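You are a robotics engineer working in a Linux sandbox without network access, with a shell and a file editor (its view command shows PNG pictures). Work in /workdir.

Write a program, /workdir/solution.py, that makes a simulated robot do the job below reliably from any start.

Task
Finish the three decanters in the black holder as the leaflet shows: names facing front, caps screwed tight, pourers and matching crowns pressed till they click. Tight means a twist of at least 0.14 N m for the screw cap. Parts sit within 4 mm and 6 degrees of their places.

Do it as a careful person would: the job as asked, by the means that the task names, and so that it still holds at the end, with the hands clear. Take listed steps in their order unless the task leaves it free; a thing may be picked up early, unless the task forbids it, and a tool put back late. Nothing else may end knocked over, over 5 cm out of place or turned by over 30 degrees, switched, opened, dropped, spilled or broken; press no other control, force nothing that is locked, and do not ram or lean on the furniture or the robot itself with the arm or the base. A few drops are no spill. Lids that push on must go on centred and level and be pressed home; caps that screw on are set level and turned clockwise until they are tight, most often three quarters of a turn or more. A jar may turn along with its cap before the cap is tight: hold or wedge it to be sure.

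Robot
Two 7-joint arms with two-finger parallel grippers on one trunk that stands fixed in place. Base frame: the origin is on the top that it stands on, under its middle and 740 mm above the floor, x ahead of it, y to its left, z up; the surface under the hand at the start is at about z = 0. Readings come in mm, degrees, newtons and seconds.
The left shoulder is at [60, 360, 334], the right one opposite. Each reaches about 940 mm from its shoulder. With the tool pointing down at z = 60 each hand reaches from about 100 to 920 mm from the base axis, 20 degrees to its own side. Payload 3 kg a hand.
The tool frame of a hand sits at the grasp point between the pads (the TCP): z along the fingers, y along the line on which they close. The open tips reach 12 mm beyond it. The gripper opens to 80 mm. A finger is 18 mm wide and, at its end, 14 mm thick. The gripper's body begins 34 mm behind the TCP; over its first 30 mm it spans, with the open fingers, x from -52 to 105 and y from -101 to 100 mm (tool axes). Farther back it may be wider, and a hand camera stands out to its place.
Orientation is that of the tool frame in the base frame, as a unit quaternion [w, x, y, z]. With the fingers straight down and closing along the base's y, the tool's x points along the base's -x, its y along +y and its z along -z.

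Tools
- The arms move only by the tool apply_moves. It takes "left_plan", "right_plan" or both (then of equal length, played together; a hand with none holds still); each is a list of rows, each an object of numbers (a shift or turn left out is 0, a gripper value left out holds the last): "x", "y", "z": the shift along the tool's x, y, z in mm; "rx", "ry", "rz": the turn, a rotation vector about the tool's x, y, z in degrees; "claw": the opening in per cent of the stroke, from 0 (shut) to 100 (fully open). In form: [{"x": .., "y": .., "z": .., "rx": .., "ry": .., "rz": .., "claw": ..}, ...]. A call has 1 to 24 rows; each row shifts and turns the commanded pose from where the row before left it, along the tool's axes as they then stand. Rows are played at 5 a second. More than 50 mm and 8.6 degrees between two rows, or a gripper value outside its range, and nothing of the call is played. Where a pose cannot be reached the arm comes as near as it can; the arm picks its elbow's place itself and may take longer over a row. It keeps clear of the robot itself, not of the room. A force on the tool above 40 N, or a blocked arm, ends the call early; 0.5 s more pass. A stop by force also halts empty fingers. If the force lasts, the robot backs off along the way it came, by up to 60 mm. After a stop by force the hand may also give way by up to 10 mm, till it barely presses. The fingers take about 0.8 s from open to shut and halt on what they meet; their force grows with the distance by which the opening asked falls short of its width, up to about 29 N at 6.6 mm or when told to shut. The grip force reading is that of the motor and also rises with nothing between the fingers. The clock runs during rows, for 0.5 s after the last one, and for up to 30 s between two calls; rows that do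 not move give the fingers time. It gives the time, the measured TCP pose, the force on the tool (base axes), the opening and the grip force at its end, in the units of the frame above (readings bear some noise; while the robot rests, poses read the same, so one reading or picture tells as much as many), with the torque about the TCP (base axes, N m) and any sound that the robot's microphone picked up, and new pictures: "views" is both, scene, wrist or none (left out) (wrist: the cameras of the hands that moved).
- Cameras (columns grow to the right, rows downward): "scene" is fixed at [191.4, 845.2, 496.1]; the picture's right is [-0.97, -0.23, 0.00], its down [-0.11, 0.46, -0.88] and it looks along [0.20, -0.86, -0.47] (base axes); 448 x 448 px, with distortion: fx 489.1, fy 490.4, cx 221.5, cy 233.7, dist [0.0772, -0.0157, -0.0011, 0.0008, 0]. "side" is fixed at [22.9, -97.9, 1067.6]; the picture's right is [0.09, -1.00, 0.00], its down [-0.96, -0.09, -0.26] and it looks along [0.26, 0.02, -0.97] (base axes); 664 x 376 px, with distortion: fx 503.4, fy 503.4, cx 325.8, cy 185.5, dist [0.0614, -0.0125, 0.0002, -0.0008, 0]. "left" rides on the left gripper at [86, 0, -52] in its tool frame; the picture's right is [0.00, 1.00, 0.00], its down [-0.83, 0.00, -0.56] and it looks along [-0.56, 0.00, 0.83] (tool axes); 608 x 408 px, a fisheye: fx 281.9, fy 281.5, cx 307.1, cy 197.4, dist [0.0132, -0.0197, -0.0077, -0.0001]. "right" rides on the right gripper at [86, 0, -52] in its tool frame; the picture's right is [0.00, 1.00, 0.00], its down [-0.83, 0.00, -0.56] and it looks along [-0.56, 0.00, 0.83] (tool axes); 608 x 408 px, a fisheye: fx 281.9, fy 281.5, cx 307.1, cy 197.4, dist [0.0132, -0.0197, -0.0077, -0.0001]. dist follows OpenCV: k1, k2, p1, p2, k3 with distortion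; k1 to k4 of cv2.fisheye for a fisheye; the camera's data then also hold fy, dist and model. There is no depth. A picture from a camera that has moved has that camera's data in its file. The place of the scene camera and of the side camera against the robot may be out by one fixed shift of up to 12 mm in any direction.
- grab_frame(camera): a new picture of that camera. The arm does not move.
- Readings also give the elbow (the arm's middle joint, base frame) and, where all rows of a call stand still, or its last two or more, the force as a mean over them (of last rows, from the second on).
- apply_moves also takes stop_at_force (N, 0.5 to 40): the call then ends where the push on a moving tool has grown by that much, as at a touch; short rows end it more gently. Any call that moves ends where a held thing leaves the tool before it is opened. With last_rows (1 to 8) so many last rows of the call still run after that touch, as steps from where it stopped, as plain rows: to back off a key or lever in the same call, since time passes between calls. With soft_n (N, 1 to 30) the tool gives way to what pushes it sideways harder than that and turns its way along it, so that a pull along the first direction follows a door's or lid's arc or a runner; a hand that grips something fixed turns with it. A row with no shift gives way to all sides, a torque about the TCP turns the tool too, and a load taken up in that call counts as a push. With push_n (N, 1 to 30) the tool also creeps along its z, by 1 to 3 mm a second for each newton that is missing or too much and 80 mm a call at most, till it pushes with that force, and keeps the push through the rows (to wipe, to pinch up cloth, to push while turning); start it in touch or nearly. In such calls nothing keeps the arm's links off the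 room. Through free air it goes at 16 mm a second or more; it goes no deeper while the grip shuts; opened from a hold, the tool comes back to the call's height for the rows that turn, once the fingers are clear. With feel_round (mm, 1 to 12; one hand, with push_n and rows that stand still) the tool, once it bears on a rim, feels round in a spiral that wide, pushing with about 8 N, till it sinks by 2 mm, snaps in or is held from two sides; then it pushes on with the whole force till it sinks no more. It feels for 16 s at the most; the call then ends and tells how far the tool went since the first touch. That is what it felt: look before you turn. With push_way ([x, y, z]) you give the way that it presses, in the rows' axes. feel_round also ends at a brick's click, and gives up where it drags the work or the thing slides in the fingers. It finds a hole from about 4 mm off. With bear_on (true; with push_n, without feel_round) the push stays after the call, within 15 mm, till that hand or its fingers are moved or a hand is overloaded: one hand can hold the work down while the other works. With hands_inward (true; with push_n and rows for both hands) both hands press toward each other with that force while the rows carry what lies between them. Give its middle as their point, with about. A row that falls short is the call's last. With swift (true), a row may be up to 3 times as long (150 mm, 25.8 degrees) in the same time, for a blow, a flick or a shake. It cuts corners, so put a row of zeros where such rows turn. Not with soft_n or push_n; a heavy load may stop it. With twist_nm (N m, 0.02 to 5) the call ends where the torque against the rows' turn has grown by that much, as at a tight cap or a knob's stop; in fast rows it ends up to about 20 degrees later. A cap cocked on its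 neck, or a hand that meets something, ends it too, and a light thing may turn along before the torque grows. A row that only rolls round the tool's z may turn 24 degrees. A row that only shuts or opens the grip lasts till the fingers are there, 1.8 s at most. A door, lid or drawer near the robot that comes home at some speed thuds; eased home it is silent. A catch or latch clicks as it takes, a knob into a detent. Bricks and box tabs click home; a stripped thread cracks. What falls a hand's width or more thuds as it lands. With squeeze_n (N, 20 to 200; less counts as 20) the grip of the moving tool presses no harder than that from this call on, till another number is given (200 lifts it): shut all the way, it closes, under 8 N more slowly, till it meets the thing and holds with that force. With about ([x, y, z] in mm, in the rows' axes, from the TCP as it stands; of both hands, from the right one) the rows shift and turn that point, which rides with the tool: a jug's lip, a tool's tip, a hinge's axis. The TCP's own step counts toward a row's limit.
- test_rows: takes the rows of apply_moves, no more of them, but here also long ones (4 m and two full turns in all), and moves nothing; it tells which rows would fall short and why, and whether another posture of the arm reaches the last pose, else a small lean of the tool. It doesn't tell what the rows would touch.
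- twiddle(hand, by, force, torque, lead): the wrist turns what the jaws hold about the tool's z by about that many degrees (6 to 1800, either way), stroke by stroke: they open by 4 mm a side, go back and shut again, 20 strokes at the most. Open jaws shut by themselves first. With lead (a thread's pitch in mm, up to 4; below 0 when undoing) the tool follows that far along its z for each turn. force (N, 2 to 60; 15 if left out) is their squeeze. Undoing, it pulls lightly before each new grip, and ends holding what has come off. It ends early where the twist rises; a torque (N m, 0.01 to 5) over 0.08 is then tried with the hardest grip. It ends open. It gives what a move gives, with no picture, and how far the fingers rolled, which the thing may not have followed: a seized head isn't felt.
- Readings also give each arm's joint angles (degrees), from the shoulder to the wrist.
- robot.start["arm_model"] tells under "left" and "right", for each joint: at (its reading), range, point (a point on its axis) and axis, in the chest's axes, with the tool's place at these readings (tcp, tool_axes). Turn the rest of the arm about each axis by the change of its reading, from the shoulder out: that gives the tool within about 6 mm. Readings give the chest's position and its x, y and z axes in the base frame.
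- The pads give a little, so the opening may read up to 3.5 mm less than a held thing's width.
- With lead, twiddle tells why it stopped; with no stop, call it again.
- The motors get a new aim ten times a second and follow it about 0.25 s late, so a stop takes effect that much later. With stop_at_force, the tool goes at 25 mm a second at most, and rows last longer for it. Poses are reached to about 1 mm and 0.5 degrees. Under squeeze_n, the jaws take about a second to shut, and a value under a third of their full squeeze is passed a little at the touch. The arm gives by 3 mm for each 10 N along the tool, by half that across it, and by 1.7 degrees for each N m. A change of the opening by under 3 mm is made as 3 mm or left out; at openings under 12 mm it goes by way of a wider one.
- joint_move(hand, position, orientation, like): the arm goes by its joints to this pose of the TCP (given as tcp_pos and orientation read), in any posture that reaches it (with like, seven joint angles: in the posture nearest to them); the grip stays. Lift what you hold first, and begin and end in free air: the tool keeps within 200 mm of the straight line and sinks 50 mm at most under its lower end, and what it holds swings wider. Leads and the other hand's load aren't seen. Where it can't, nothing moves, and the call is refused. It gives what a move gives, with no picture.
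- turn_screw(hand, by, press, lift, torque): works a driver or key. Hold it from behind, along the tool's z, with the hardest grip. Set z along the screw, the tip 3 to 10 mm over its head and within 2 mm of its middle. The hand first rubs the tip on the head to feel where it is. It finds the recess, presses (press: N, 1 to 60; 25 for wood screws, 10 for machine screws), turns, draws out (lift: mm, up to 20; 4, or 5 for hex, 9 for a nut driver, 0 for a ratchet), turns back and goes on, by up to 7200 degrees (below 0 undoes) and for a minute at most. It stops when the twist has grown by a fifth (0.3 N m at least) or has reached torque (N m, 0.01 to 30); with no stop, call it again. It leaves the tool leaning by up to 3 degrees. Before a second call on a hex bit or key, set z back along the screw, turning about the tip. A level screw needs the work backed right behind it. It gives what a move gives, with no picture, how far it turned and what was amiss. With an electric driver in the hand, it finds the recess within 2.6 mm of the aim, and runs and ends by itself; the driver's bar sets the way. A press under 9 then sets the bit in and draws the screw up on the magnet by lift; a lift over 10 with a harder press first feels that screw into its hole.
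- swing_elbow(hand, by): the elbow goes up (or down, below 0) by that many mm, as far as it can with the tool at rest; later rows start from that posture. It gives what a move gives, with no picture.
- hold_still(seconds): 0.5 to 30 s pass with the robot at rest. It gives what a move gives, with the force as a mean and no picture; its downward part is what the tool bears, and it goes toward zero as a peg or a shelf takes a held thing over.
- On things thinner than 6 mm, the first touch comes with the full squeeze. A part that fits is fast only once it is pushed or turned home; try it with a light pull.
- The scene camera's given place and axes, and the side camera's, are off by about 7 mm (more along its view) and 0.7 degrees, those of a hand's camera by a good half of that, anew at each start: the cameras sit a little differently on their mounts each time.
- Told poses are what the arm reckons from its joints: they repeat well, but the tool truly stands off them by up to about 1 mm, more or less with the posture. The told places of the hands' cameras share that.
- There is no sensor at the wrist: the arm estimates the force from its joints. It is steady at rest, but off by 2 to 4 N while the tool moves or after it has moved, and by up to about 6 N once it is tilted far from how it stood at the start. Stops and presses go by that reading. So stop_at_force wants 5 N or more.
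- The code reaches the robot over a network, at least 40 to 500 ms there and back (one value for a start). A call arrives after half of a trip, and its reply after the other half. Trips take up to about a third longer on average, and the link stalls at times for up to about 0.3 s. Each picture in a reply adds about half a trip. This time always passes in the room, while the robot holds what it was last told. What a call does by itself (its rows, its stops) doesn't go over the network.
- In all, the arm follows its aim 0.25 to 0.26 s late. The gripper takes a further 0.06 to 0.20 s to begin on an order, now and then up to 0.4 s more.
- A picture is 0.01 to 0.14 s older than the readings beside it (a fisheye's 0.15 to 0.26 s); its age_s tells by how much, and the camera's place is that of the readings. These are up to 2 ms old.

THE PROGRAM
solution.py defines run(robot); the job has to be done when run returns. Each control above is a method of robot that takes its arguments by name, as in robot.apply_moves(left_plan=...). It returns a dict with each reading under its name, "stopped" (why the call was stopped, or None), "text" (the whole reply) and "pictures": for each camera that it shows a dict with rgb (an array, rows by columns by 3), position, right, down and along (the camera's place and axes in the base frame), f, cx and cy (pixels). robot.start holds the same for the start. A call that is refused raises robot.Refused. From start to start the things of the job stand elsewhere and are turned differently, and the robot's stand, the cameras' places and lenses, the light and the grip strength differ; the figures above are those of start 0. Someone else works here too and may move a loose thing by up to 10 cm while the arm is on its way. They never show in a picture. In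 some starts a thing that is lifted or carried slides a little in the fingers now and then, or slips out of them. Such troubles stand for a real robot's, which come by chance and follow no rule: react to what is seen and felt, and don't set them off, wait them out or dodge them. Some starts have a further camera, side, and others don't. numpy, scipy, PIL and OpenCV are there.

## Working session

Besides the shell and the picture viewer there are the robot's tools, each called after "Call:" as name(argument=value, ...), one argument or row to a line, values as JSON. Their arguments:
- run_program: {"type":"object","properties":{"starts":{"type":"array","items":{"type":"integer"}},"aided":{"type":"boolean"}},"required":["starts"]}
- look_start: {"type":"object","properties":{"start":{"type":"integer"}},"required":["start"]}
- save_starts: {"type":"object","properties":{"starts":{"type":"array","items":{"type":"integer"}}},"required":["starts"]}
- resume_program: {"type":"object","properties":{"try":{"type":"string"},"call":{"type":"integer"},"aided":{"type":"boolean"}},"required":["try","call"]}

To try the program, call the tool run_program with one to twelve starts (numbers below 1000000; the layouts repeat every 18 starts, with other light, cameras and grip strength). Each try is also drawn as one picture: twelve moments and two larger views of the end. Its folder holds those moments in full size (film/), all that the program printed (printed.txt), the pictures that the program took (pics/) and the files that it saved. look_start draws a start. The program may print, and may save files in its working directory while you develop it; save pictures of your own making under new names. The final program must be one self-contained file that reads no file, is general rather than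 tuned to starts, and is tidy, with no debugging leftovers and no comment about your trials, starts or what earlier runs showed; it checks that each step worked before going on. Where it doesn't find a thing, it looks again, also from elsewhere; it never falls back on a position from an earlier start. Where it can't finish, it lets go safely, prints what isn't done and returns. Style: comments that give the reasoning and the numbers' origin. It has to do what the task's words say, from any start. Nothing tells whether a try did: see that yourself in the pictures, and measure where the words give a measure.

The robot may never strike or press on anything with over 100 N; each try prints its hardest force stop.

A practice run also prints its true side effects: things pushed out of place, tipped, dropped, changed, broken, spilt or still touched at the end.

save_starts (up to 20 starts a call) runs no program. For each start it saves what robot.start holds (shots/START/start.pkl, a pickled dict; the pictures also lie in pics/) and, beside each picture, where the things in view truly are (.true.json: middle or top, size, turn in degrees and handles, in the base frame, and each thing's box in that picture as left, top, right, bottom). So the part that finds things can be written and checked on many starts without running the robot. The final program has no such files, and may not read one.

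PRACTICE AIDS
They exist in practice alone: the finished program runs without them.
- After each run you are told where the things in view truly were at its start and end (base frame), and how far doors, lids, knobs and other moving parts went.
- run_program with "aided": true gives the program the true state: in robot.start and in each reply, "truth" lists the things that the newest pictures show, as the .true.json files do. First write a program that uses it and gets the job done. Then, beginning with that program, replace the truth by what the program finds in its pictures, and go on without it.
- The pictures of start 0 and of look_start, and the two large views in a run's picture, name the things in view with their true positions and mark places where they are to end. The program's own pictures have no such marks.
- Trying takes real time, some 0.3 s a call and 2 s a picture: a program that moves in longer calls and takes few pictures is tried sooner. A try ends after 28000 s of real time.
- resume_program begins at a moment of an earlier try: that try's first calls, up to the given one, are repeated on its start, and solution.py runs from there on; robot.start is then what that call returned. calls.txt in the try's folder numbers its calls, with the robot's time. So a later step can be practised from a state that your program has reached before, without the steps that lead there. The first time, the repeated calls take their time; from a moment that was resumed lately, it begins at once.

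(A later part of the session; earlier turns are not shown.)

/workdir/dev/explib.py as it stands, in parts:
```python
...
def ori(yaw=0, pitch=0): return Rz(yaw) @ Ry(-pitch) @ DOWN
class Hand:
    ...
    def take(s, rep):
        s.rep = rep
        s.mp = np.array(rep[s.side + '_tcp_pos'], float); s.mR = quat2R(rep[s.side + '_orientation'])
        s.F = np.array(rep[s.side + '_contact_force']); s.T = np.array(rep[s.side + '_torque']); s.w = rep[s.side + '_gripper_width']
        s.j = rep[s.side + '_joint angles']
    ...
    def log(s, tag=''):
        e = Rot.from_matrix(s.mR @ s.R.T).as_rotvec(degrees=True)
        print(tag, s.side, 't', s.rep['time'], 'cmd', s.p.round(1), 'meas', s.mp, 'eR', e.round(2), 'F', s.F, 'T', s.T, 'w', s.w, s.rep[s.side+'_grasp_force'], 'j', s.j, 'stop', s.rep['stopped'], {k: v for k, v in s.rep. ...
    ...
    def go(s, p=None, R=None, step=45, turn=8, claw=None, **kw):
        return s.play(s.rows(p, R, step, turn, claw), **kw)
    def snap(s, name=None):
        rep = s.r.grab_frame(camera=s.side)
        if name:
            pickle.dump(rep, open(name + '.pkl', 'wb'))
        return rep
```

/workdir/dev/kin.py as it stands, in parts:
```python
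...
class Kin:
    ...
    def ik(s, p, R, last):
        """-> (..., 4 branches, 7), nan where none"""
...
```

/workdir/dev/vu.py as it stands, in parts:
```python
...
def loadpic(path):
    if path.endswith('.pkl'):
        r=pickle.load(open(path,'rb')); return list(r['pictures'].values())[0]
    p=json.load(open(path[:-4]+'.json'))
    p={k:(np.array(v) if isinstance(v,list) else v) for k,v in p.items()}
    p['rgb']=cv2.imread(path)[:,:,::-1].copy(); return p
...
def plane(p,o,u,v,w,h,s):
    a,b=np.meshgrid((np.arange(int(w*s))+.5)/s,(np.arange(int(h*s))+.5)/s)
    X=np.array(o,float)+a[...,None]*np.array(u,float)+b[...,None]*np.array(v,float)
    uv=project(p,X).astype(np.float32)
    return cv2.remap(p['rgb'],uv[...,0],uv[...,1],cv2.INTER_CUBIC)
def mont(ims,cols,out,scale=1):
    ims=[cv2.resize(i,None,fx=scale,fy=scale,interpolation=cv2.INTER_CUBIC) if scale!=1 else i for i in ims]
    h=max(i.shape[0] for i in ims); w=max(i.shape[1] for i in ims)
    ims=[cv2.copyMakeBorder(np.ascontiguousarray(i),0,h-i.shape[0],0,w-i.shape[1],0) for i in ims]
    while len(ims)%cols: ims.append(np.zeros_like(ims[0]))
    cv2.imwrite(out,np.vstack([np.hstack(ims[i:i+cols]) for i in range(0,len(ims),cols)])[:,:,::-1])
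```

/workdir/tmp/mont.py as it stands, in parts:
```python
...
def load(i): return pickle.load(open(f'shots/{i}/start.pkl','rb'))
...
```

```bash
cd /workdir; cat >> dev/explib.py <<'E'
def R2quat(R):
    x, y, z, w = Rot.from_matrix(R).as_quat(); return [float(w), float(x), float(y), float(z)]
def jmove(h, p, R, like=None):
    kw = {} if like is None else dict(like=[float(a) for a in like])
    t0 = h.rep['time']; j0 = np.array(h.j)
    try:
        rep = h.r.joint_move(hand=h.side, position=[float(a) for a in p], orientation=R2quat(R), **kw)
    except h.r.Refused as e:
        print('REFUSED', p, like, e); return False
    h.take(rep); h.p, h.R = np.array(p, float), R.copy()
    print('jmove like', None if like is None else np.round(like), 'maxdj', np.abs(np.array(h.j) - j0).max().round(), 'dt', round(rep['time'] - t0, 1)); h.log()
    return True
def best(k, p, R, f=None):
    Q = k.ik(np.array(p, float), R, np.arange(-205, 119, 3.)).reshape(-1, 7); Q = Q[np.isfinite(Q).all(1)]
    m = np.minimum(Q - k.rng[:, 0], k.rng[:, 1] - Q).min(1)
    sc = np.minimum(m, 10) - 0.02 * np.abs(Q[:, 2]) - 0.02 * np.abs(Q[:, 0]) + (f(Q) if f else 0)
    return Q[np.argmax(sc)]
def trows(h, p, R):
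    p0, R0 = h.p, h.R
    rows = h.rows(p, R, 1000, 170); h.p, h.R = p0, R0
    rep = h.r.test_rows(**{h.side + '_plan': rows}); print('TEST', p, {k: v for k, v in rep.items() if k not in ('truth', 'pictures')})
E
cat > dev/e2.py <<'E'
def run(robot):
    L, R = Hand(robot, 'left'), Hand(robot, 'right')
    KL, KR = Kin(robot.start, 'left'), Kin(robot.start, 'right')
    n = 0
    def look(h, tgt, yaw, pitch, dist, name):
        Rr = ori(yaw, pitch); cam = np.array(tgt) - dist * Rr @ np.array([-0.40, 0, 0.917]) * 1.0
        cam = np.array(tgt) - dist * Rr @ np.array([-0.45, 0, 0.893])
        p = cam - Rr @ np.array([86, 0, -52.])
        h.go(p, Rr); h.go(); h.log(name); h.snap(name)
    L.go([420, 100, 380], ori(0, 0))
    for yaw, pitch, d in [(0, 0, 300), (0, -20, 290), (0, 15, 320), (-45, 0, 300), (-90, 0, 300), (-135, 0, 300), (-90, -20, 290), (45, 0, 300), (0, 0, 300)]:
        look(L, (290, 60, 15), yaw, pitch, d, f'cl{n}'); n += 1
    L.go([300, 0, 200], ori(0, 0))
    for p, yaw, pitch in [((290, 0, 100), 0, 0), ((290, -50, 70), 0, 0), ((310, -50, 70), 0, -20), ((290, -50, 90), -90, 0), ((290, 0, 100), 0, 0)]:
        L.go(p, ori(yaw, pitch)); L.go(); L.log(); L.snap(f'cl{n}'); n += 1
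    L.go([300, 0, 250], ori(0, 0))
    L.go([450, 300, 300], ori(0, 0))
    trows(R, [245, -270, 100], ori(0))
    trows(R, [400, -270, 100], ori(0))
    R.go([450, -270, 250], ori(0))
    for yaw in (0, 90, -90, 180):
        p = [245, -270, 140]
        q = best(KR, p, ori(yaw), lambda Q: 3 * (Q[:, 4] > 0))
        if jmove(R, p, ori(yaw), q):
            print(R.rep['text'])
            trows(R, [245, -270, 30], ori(yaw))
            R.go([245, -270, 55]); R.go(); R.log(); R.snap(f'po{yaw}')
            R.go([245, -270, 140]); R.log()
            trows(R, [290, -50, 200], ori(yaw))
    R.go([245, -270, 200]); R.log()
    R.go([290, -50, 200]); R.log()
    R.go([290, 60, 200]); R.log()
    p = [290, 60, 200]
    jmove(R, p, ori(0), best(KR, p, ori(0), lambda Q: -0.1 * np.abs(Q[:, 4])))
    n = 0
    for yaw, pitch, d in [(0, 0, 300), (0, -20, 290), (45, 0, 300), (90, 0, 300), (135, 0, 300), (-45, 0, 300), (0, 0, 300)]:
        look(R, (290, 60, 15), yaw, pitch, d, f'cr{n}'); n += 1
E
cat dev/explib.py dev/kin.py dev/e2.py > solution.py
```

```text
(no output)
```

Call:
run_program(
  starts=[4],
  aided=true,
)

```text
start 4: the program ran to its end; ended at 110 s after 102 calls; force stops 0; side effects: none; picture: runs/004_start4/film.png
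truly, at the start (base frame, mm): red decanter middle [476.0, 349.0, 68.0], turned -70.0 degrees; neck collar middle [496.0, 271.0, 6.0], turned -127.0 degrees; blue decanter middle [385.0, 235.0, 68.0], turned 3.0 degrees; neck collar middle [452.0, 179.0, 6.0], turned -171.0 degrees; green decanter middle [312.0, 347.0, 68.0], turned -39.0 degrees; neck collar middle [379.0, 69.0, 6.0], turned -177.0 degrees; pourer middle [245.0, -215.0, 15.0], turned -90.0 degrees; screw cap middle [337.0, -167.0, 18.0], turned -97.0 degrees; red crown middle [442.0, -261.0, 24.0], turned -85.0 degrees; pourer middle [245.0, -270.0, 15.0], turned -90.0 degrees; screw cap middle [376.0, -292.0, 18.0], turned -95.0 degrees; blue crown middle [445.0, -353.0, 24.0], turned -79.0 degrees; pourer middle [245.0, -325.0, 15.0], turned -90.0 degrees; screw cap middle [367.0, -373.0, 18.0], turned -96.0 degrees; green crown middle [475.0, -148.0, 24.0], turned 168.0 degrees; decanter leaflet middle [620.0, 8.0, 133.0], turned -89.0 degrees
truly, at the end (base frame, mm): red decanter middle [476.0, 349.0, 68.0], turned -70.0 degrees; neck collar middle [496.0, 271.0, 6.0], turned -127.0 degrees; blue decanter middle [385.0, 235.0, 68.0], turned 3.0 degrees; neck collar middle [452.0, 179.0, 6.0], turned -171.0 degrees; green decanter middle [312.0, 347.0, 68.0], turned -39.0 degrees; neck collar middle [379.0, 69.0, 6.0], turned -177.0 degrees; pourer middle [245.0, -215.0, 15.0], turned -90.0 degrees; screw cap middle [337.0, -167.0, 18.0], turned -97.0 degrees; red crown middle [442.0, -261.0, 24.0], turned -85.0 degrees; pourer middle [245.0, -270.0, 15.0], turned -90.0 degrees; screw cap middle [376.0, -292.0, 18.0], turned -95.0 degrees; blue crown middle [445.0, -353.0, 24.0], turned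 -79.0 degrees; pourer middle [245.0, -325.0, 15.0], turned -90.0 degrees; screw cap middle [367.0, -373.0, 18.0], turned -96.0 degrees; green crown middle [475.0, -148.0, 24.0], turned 168.0 degrees; decanter leaflet middle [620.0, 8.0, 133.0], turned -89.0 degrees
 255.8 -179.   165.9] eR [ 0.46 -0.8  -0.23] F [ 0.2  0.3 -0.6] T [-0.08  0.11  0.03] w 80.1 0.0 j [123.6, -8.4, -75.2, 149.4, 164.4, -32.8, 61.8] stop None {'right hand out of reach, approached as far as the arm can': 'row 2 (row 2: joint 5, 6 at its end (1 is at the shoulder); short by 37.0 mm and 0.0 degrees)', "right joints allow a turn about the tool's z of": [50.0, -270.0]}
jmove like [-31.   1.  92. 140.  -1.  40.  62.] maxdj 166.0 dt 5.4
 right t 89.1 cmd [290.  60. 200.] meas [290.6  60.4 200. ] eR [0.11 0.   0.  ] F [-0.8  1.7  0.2] T [-0.27  0.01 -0.04] w 80.1 0.0 j [-28.9, 1.1, 90.1, 140.4, -1.6, 39.5, 62.4] stop None {}
cr0 right t 91.3 cmd [241.   60.  230.9] meas [241.5  60.  230.9] eR [0.11 0.   0.11] F [ 0.   0.4 -0.7] T [-0.11  0.14 -0.02] w 80.1 0.0 j [-7.5, -23.9, 74.0, 141.6, 30.7, 49.6, 44.0] stop None {"right joints allow a turn about the tool's z of": [90.0, -270.0]}
cr1 right t 93.5 cmd [319.   60.  224.7] meas [319.3  60.4 224.3] eR [-0.21  0.04  0.15] F [-1.5  0.2  0.9] T [-0.23 -0.2  -0.09] w 80.1 0.1 j [-57.2, -17.6, 107.7, 125.7, 34.5, 67.7, 30.5] stop None {"right joints allow a turn about the tool's z of": [100.0, -240.0]}
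cr2 right t 96.4 cmd [255.4  25.4 230.9] meas [255.1  25.  231.3] eR [ 0.09 -0.21  0.03] F [-0.5  1.  -0.4] T [-0.18  0.06  0.08] w 80.1 0.0 j [0.1, -24.3, 63.8, 146.4, 29.3, 48.5, -3.6] stop None {"right joints allow a turn about the tool's z of": [140.0, -220.0]}
cr3 right t 99.0 cmd [290.   11.  230.9] meas [289.6  11.2 230.9] eR [ 0.16  0.16 -0.16] F [-1.4  0.2 -0.7] T [-0.1  -0.11 -0.05] w 80.1 0.0 j [4.4, -17.4, 54.5, 146.3, 20.1, 45.8, -46.4] stop None {"right joints allow a turn about the tool's z of": [190.0, -170.0]}
cr4 right t 101.6 cmd [324.6  25.4 230.9] meas [324.9  25.8 230.7] eR [-0.17  0.19 -0.03] F [0.6 0.1 0. ] T [-0.07  0.2  -0.03] w 80.1 0.1 j [6.9, -7.6, 48.6, 140.8, 8.2, 44.8, -85.6] stop None {"right joints allow a turn about the tool's z of": [240.0, -120.0]}
cr5 right t 107.6 cmd [255.4  94.6 230.9] meas [255.5  94.8 230.9] eR [-0.11  0.04 -0.13] F [0.5 0.3 0. ] T [-0.15  0.13 -0.05] w 80.1 0.0 j [-21.0, -16.2, 87.0, 135.1, 22.0, 48.0, 95.9] stop None {"right joints allow a turn about the tool's z of": [40.0, -310.0]}
cr6 right t 110.3 cmd [241.   60.  230.9] meas [240.9  60.6 231.3] eR [-0.11 -0.11  0.  ] F [-0.8  0.3  0.3] T [-0.08  0.    0.  ] w 80.1 0.0 j [1.5, -16.0, 65.4, 142.3, 20.2, 46.4, 51.9] stop None {"right joints allow a turn about the tool's z of": [90.0, -270.0]}
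```

```bash
cd /workdir; sed -n '15,200p' runs/004_start4/printed.txt | grep -v '^left_\|^chest\|^right_\|^time' | cut -c1-520 | sed 's/F \[.*w 80.1//' | head -50
```

```text
TEST [245, -270, 100] {'stopped': None, 'text': 'right hand would fall short: row 1 (row 1: joint 4 at its end (1 is at the shoulder); short by 69.0 mm and 0.0 degrees; another posture of the arm reaches the last pose)', 'right hand would fall short': 'row 1 (row 1: joint 4 at its end (1 is at the shoulder); short by 69.0 mm and 0.0 degrees; another posture of the arm reaches the last pose)'}
TEST [400, -270, 100] {'stopped': None, 'text': 'every row is in reach', 'every row is in reach': ''}
jmove like [  92.  -12.  -57.  161.  157.  -28. -124.] maxdj 151.0 dt 4.4
 right t 52.4 cmd [ 245. -270.  140.] meas [ 244.9 -270.4  139.2] eR [ 0.23 -0.11 -0.11]  0.0 j [94.5, -13.8, -58.9, 161.7, 154.1, -27.8, -120.4] stop None {}
TEST [245, -270, 30] {'stopped': None, 'text': 'right hand would fall short: row 1 (row 1: joint 4, 6 at its end (1 is at the shoulder); short by 13.0 mm and 0.0 degrees; another posture of the arm reaches the last pose)', 'right hand would fall short': 'row 1 (row 1: joint 4, 6 at its end (1 is at the shoulder); short by 13.0 mm and 0.0 degrees; another posture of the arm reaches the last pose)'}
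 right t 55.8 cmd [ 245. -270.   55.] meas [ 245.2 -270.    54.9] eR [-0.23  0.    0.  ]  0.0 j [164.9, -12.5, -118.0, 171.3, 104.3, -11.5, -58.3] stop None {"right joints allow a turn about the tool's z of": [180.0, 0.0]}
 right t 57.2 cmd [ 245. -270.  140.] meas [ 244.5 -270.1  139.8] eR [-0.23 -0.23  0.  ]  0.0 j [107.4, -23.2, -66.3, 164.5, 137.4, -32.6, -99.3] stop None {"right joints allow a turn about the tool's z of": [10.0, -100.0]}
TEST [290, -50, 200] {'stopped': None, 'text': 'right hand would fall short: row 1 (row 1: joint 5, 6 at its end (1 is at the shoulder); short by 140.0 mm and 0.0 degrees; another posture of the arm reaches the last pose)', 'right hand would fall short': 'row 1 (row 1: joint 5, 6 at its end (1 is at the shoulder); short by 140.0 mm and 0.0 degrees; another posture of the arm reaches the last pose)'}
jmove like [  99.  -16.  -62.  162.  150.  -29. -205.] maxdj 100.0 dt 3.2
 right t 60.4 cmd [ 245. -270.  140.] meas [ 244.9 -270.   140.3] eR [-0.08 -0.24 -0.16]  0.0 j [101.8, -18.2, -63.2, 162.9, 145.6, -29.9, -199.4] stop None {}
TEST [245, -270, 30] {'stopped': None, 'text': 'right hand would fall short: row 1 (row 1: joint 4, 6 at its end (1 is at the shoulder); short by 13.0 mm and 0.0 degrees; another posture of the arm reaches the last pose)', 'right hand would fall short': 'row 1 (row 1: joint 4, 6 at its end (1 is at the shoulder); short by 13.0 mm and 0.0 degrees; another posture of the arm reaches the last pose)'}
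 right t 62.8 cmd [ 245. -270.   55.] meas [ 244.8 -269.7   55.5] eR [0.   0.16 0.  ]  0.0 j [162.3, -13.0, -115.8, 171.2, 104.8, -12.0, -149.2] stop None {"right joints allow a turn about the tool's z of": [40.0, -10.0]}
 right t 64.2 cmd [ 245. -270.  140.] meas [ 244.7 -270.4  139.9] eR [0. 0. 0.]  0.1 j [107.2, -23.6, -66.5, 164.5, 137.4, -32.8, -189.8] stop None {"right joints allow a turn about the tool's z of": [110.0, -10.0]}
TEST [290, -50, 200] {'stopped': None, 'text': 'right hand would fall short: row 1 (row 1: joint 5, 6, 7 at its end (1 is at the shoulder); short by 140.0 mm and 0.0 degrees; another posture of the arm reaches the last pose)', 'right hand would fall short': 'row 1 (row 1: joint 5, 6, 7 at its end (1 is at the shoulder); short by 140.0 mm and 0.0 degrees; another posture of the arm reaches the last pose)'}
jmove like [ 92. -12. -57. 161. 157. -28. -34.] maxdj 156.0 dt 4.5
 right t 68.7 cmd [ 245. -270.  140.] meas [ 244.7 -270.4  139.7] eR [ 0.   -0.16 -0.  ]  0.0 j [92.2, -12.7, -57.4, 161.3, 156.4, -27.6, -33.3] stop None {}
TEST [245, -270, 30] {'stopped': None, 'text': 'right hand would fall short: row 1 (row 1: joint 1 at its end (1 is at the shoulder); short by 31.0 mm and 0.0 degrees; another posture of the arm reaches the last pose)', 'right hand would fall short': 'row 1 (row 1: joint 1 at its end (1 is at the shoulder); short by 31.0 mm and 0.0 degrees; another posture of the arm reaches the last pose)'}
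 right t 71.9 cmd [ 245. -270.   55.] meas [ 245.3 -270.2   55.2] eR [-0.16 -0.    0.08]  0.0 j [162.9, -12.7, -116.2, 171.6, 103.3, -11.7, 32.5] stop None {"right joints allow a turn about the tool's z of": [90.0, -90.0]}
 right t 73.3 cmd [ 245. -270.  140.] meas [ 245.1 -270.7  122.6] eR [-0.08 -0.08  0.08]  0.2 j [113.3, -19.9, -72.9, 164.7, 136.4, -28.3, -8.7] stop None {'right hand out of reach, approached as far as the arm can': "row 2 (row 2: the arm would meet the robot's body; short by 17.0 mm and 0.0 degrees)", "right joints allow a turn about the tool's z of": [160.0, 0.0]}
TEST [290, -50, 200] {'stopped': None, 'text': 'right hand would fall short: row 1 (row 1: joint 1, 5, 6 at its end (1 is at the shoulder); short by 106.0 mm and 1.0 degrees; another posture of the arm reaches the last pose)', 'right hand would fall short': 'row 1 (row 1: joint 1, 5, 6 at its end (1 is at the shoulder); short by 106.0 mm and 1.0 degrees; another posture of the arm reaches the last pose)'}
jmove like [ 92. -12. -57. 161. 157. -28.  56.] maxdj 65.0 dt 2.4
 right t 75.7 cmd [ 245. -270.  140.] meas [ 244.8 -270.   140.3] eR [-0.11 -0.11 -0.34]  0.1 j [91.7, -12.4, -56.8, 161.2, 156.9, -27.7, 56.5] stop None {}
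TEST [245, -270, 30] {'stopped': None, 'text': 'right hand would fall short: row 1 (row 1: joint 1, 7 at its end (1 is at the shoulder); short by 25.0 mm and 0.0 degrees; another posture of the arm reaches the last pose)', 'right hand would fall short': 'row 1 (row 1: joint 1, 7 at its end (1 is at the shoulder); short by 25.0 mm and 0.0 degrees; another posture of the arm reaches the last pose)'}
 right t 78.8 cmd [ 245. -270.   55.] meas [ 244.9 -270.2   56. ] eR [-0.11  0.   -0.11]  0.0 j [164.9, -12.5, -118.6, 170.3, 108.6, -11.6, 116.9] stop None {"right joints allow a turn about the tool's z of": [0.0, -180.0]}
 right t 80.2 cmd [ 245. -270.  140.] meas [ 244.9 -270.2  140.1] eR [-0.11 -0.23 -0.11]  0.1 j [106.2, -22.4, -65.7, 164.2, 138.9, -32.1, 78.7] stop None {"right joints allow a turn about the tool's z of": [30.0, -70.0]}
TEST [290, -50, 200] {'stopped': None, 'text': 'right hand would fall short: row 1 (row 1: joint 5, 6 at its end (1 is at the shoulder); short by 140.0 mm and 0.0 degrees; another posture of the arm reaches the last pose)', 'right hand would fall short': 'row 1 (row 1: joint 5, 6 at its end (1 is at the shoulder); short by 140.0 mm and 0.0 degrees; another posture of the arm reaches the last pose)'}
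 right t 81.5 cmd [ 245. -270.  200.] meas [ 245.2 -270.1  169.5] eR [-0.11 -0.11 -0.11]  0.0 j [70.0, -14.4, -37.1, 159.9, 163.6, -32.8, 47.8] stop None {'right hand out of reach, approached as far as the arm can': 'row 2 (row 2: joint 5, 6 at its end (1 is at the shoulder); short by 30.0 mm and 0.0 degrees)', "right joints allow a turn about the tool's z of": [20.0, -100.0]}
 right t 82.6 cmd [290. -50. 200.] meas [ 256.  -215.1  167.5] eR [ 0.34 -0.46 -0.23]  0.1 j [97.2, -9.8, -55.2, 153.3, 164.9, -32.5, 55.4] stop None {'right hand out of reach, approached as far as the arm can': 'row 2 (row 2: joint 5, 6 at its end (1 is at the shoulder); short by 34.0 mm and 0.0 degrees)', "right joints allow a turn about the tool's z of": [60.0, -260.0]}
 right t 83.7 cmd [290.  60. 200.] meas [ 255.8 -179.   165.9] eR [ 0.46 -0.8  -0.23]  0.0 j [123.6, -8.4, -75.2, 149.4, 164.4, -32.8, 61.8] stop None {'right hand out of reach, approached as far as the arm can': 'row 2 (row 2: joint 5, 6 at its end (1 is at the shoulder); short by 37.0 mm and 0.0 degrees)', "right joints allow a turn about the tool's z of": [50.0, -270.0]}
jmove like [-31.   1.  92. 140.  -1.  40.  62.] maxdj 166.0 dt 5.4
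 right t 89.1 cmd [290.  60. 200.] meas [290.6  60.4 200. ] eR [0.11 0.   0.  ]  0.0 j [-28.9, 1.1, 90.1, 140.4, -1.6, 39.5, 62.4] stop None {}
cr0 right t 91.3 cmd [241.   60.  230.9] meas [241.5  60.  230.9] eR [0.11 0.   0.11]  0.0 j [-7.5, -23.9, 74.0, 141.6, 30.7, 49.6, 44.0] stop None {"right joints allow a turn about the tool's z of": [90.0, -270.0]}
cr1 right t 93.5 cmd [319.   60.  224.7] meas [319.3  60.4 224.3] eR [-0.21  0.04  0.15]  0.1 j [-57.2, -17.6, 107.7, 125.7, 34.5, 67.7, 30.5] stop None {"right joints allow a turn about the tool's z of": [100.0, -240.0]}
cr2 right t 96.4 cmd [255.4  25.4 230.9] meas [255.1  25.  231.3] eR [ 0.09 -0.21  0.03]  0.0 j [0.1, -24.3, 63.8, 146.4, 29.3, 48.5, -3.6] stop None {"right joints allow a turn about the tool's z of": [140.0, -220.0]}
cr3 right t 99.0 cmd [290.   11.  230.9] meas [289.6  11.2 230.9] eR [ 0.16  0.16 -0.16]  0.0 j [4.4, -17.4, 54.5, 146.3, 20.1, 45.8, -46.4] stop None {"right joints allow a turn about the tool's z of": [190.0, -170.0]}
cr4 right t 101.6 cmd [324.6  25.4 230.9] meas [324.9  25.8 230.7] eR [-0.17  0.19 -0.03]  0.1 j [6.9, -7.6, 48.6, 140.8, 8.2, 44.8, -85.6] stop None {"right joints allow a turn about the tool's z of": [240.0, -120.0]}
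cr5 right t 107.6 cmd [255.4  94.6 230.9] meas [255.5  94.8 230.9] eR [-0.11  0.04 -0.13]  0.0 j [-21.0, -16.2, 87.0, 135.1, 22.0, 48.0, 95.9] stop None {"right joints allow a turn about the tool's z of": [40.0, -310.0]}
cr6 right t 110.3 cmd [241.   60.  230.9] meas [240.9  60.6 231.3] eR [-0.11 -0.11  0.  ]  0.0 j [1.5, -16.0, 65.4, 142.3, 20.2, 46.4, 51.9] stop None {"right joints allow a turn about the tool's z of": [90.0, -270.0]}
```

```bash
cd /workdir; python3 -c "
import sys; sys.path.insert(0,'dev')
from vu import *
d='runs/003_start4/'
for n in ['leaf3','hold0','hold1','dec0','r0','r1','r2','r3','r4']:
    r=pickle.load(open(d+n+'.pkl','rb')); t=r['truth']
    if n=='r0': print(type(t), str(t)[:400])
    t=t['things'] if isinstance(t,dict) else t
    print(n,[x['centre'] for x in t if x['name']=='green crown'])
d='runs/004_start4/'
mont([loadpic(d+f'{k}.pkl')['rgb'][::-1,::-1] for k in ['cl0','cl3','cl4','cl5','cl9','cl10','cl12','cr3','cr4','po0','po90','po180']],3,'tmp/b.png',0.9)
"
```

```text
leaf3 [[436.0, -113.0, 24.0]]
hold0 [[436.0, -113.0, 24.0]]
hold1 [[436.0, -113.0, 24.0]]
dec0 [[436.0, -113.0, 24.0]]
<class 'list'> [{'name': 'red decanter', 'centre': [476.0, 349.0, 68.0], 'size': [52.0, 52.0, 136.0], 'yaw': -70.0, 'tilt': 0, 'foot_top_z': [0.0, 136.0]}, {'name': 'neck collar', 'centre': [496.0, 271.0, 6.0], 'size': [42.0, 42.0, 12.0], 'yaw': -127.0, 'tilt': 0, 'foot_top_z': [0.0, 12.0]}, {'name': 'blue decanter', 'centre': [385.0, 235.0, 68.0], 'size': [52.0, 52.0, 136.0], 'yaw': 3.0, 'tilt': 0, 'foot_top_z'
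r0 [[436.0, -113.0, 24.0]]
r1 [[436.0, -113.0, 24.0]]
r2 [[436.0, -113.0, 24.0]]
r3 [[436.0, -113.0, 24.0]]
r4 [[436.0, -113.0, 24.0]]
```

View /workdir/tmp/b.png

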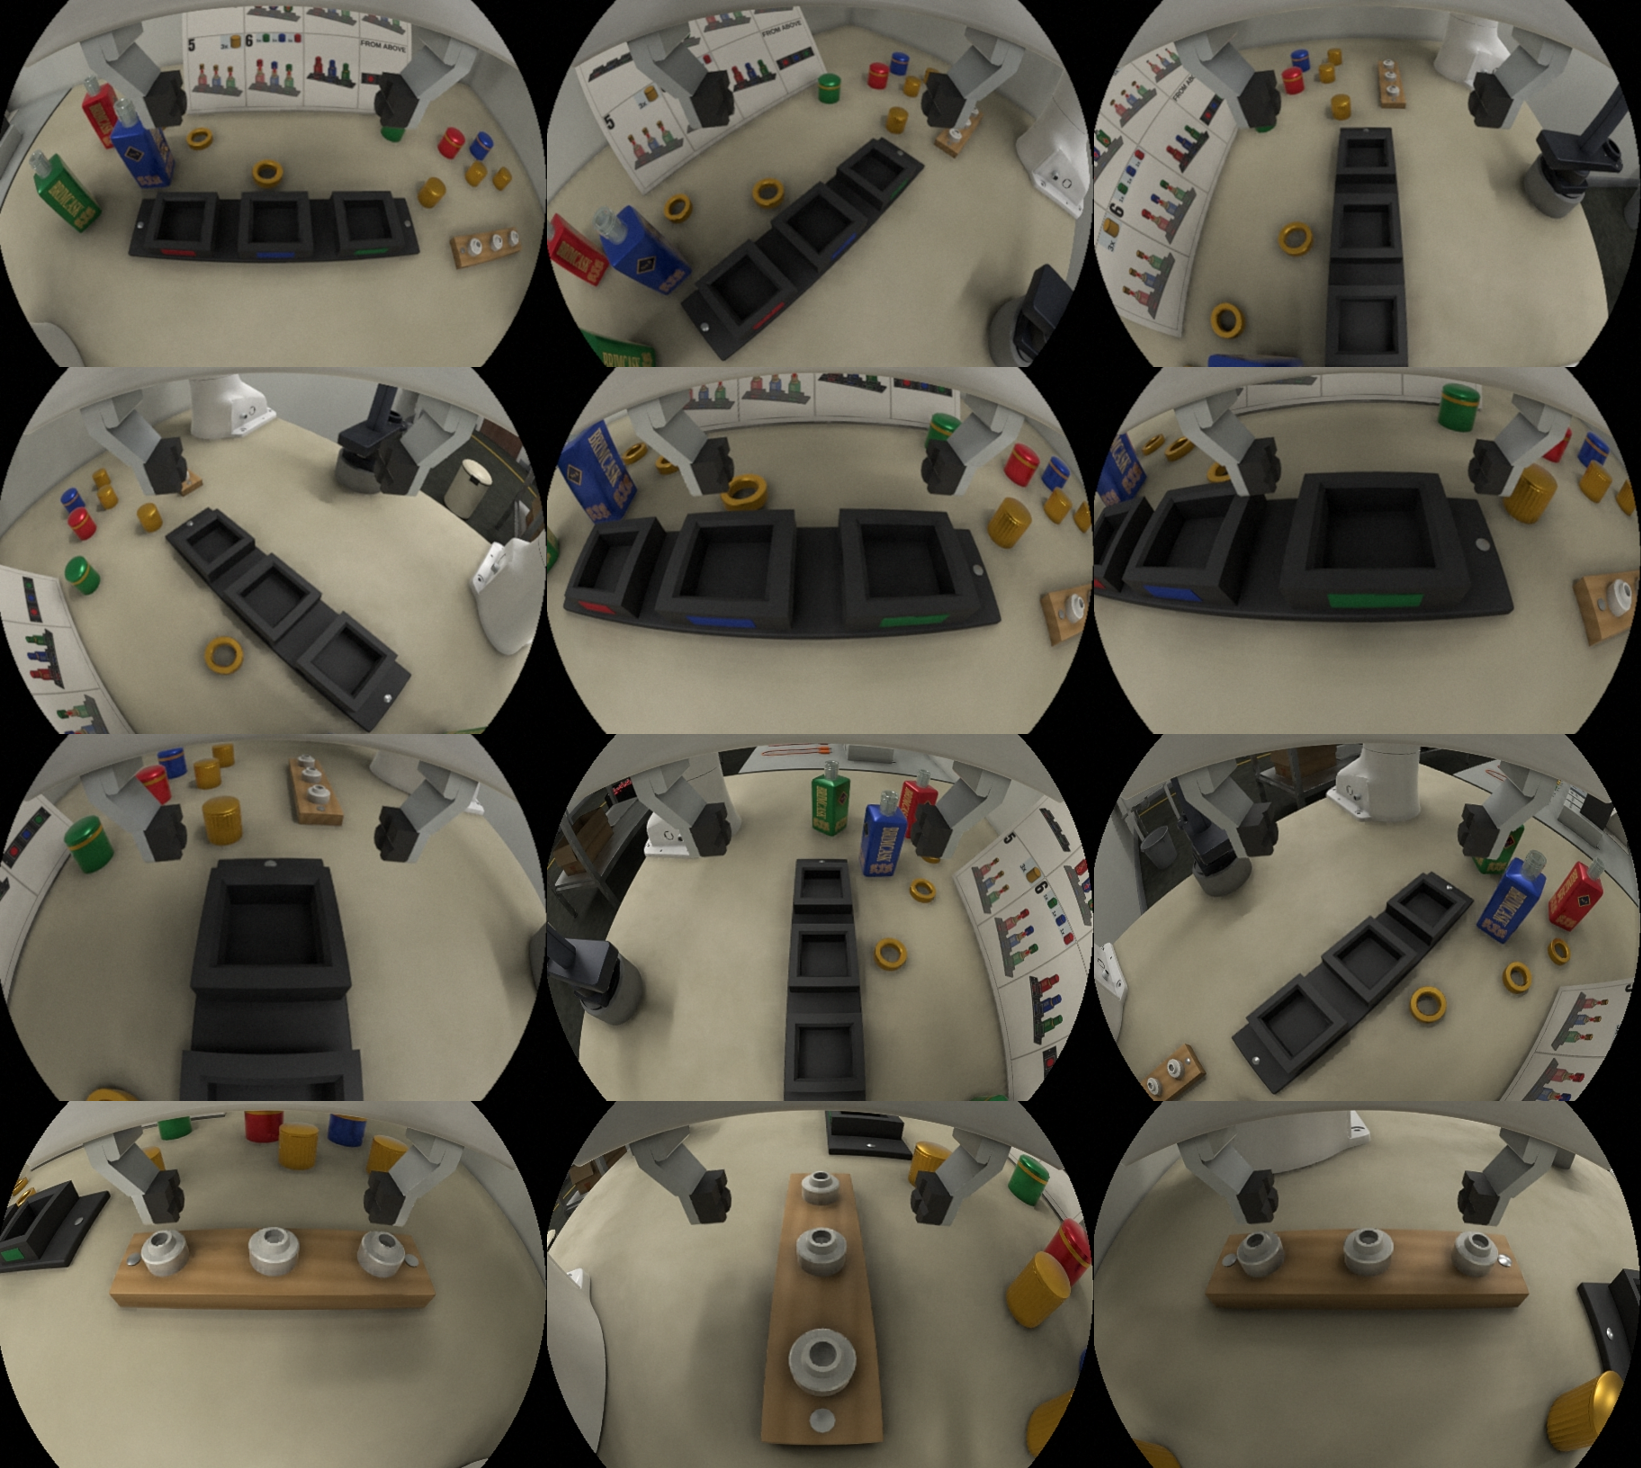

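```bash
cd /workdir; python3 -c "
import sys; sys.path.insert(0,'dev')
from vu import *
def crop(p,X,half,scale):
    d=np.array(X,float)-p['position']; dist=np.linalg.norm(d); d/=dist
    u=np.cross(d,[0,0,1.]); u/=np.linalg.norm(u); v=np.cross(d,u)
    return plane(p,np.array(X)-half*u-half*v,u,v,2*half,2*half,scale)
a='runs/003_start4/'; b='runs/004_start4/'
ims=[crop(loadpic(b+'po0.pkl'),(245,-270,20),25,8),crop(loadpic(b+'po90.pkl'),(245,-325,20),25,8),crop(loadpic(b+'cl12.pkl'),(337,-167,18),33.3,6),crop(loadpic(b+'cl10.pkl'),(475,-148,24),40,5),
crop(loadpic(a+'leaf5.pkl'),(452,179,6),33.3,6),crop(loadpic(a+'dec0.pkl'),(312,347,110),50,4),crop(loadpic(b+'cr4.pkl'),(385,235,70),80,2.5),crop(loadpic(b+'cl0.pkl'),(385,235,70),80,2.5)]
mont(ims,4,'tmp/a.png')
ims=[]
for i in range(18):
    P=pickle.load(open(f'shots/{i}/start.pkl','rb'))['pictures']['right']
    ims.append(P['rgb'][0:200,150:500])
mont(ims,4,'tmp/b.png',1.1)
"
```

```text
(no output)
```

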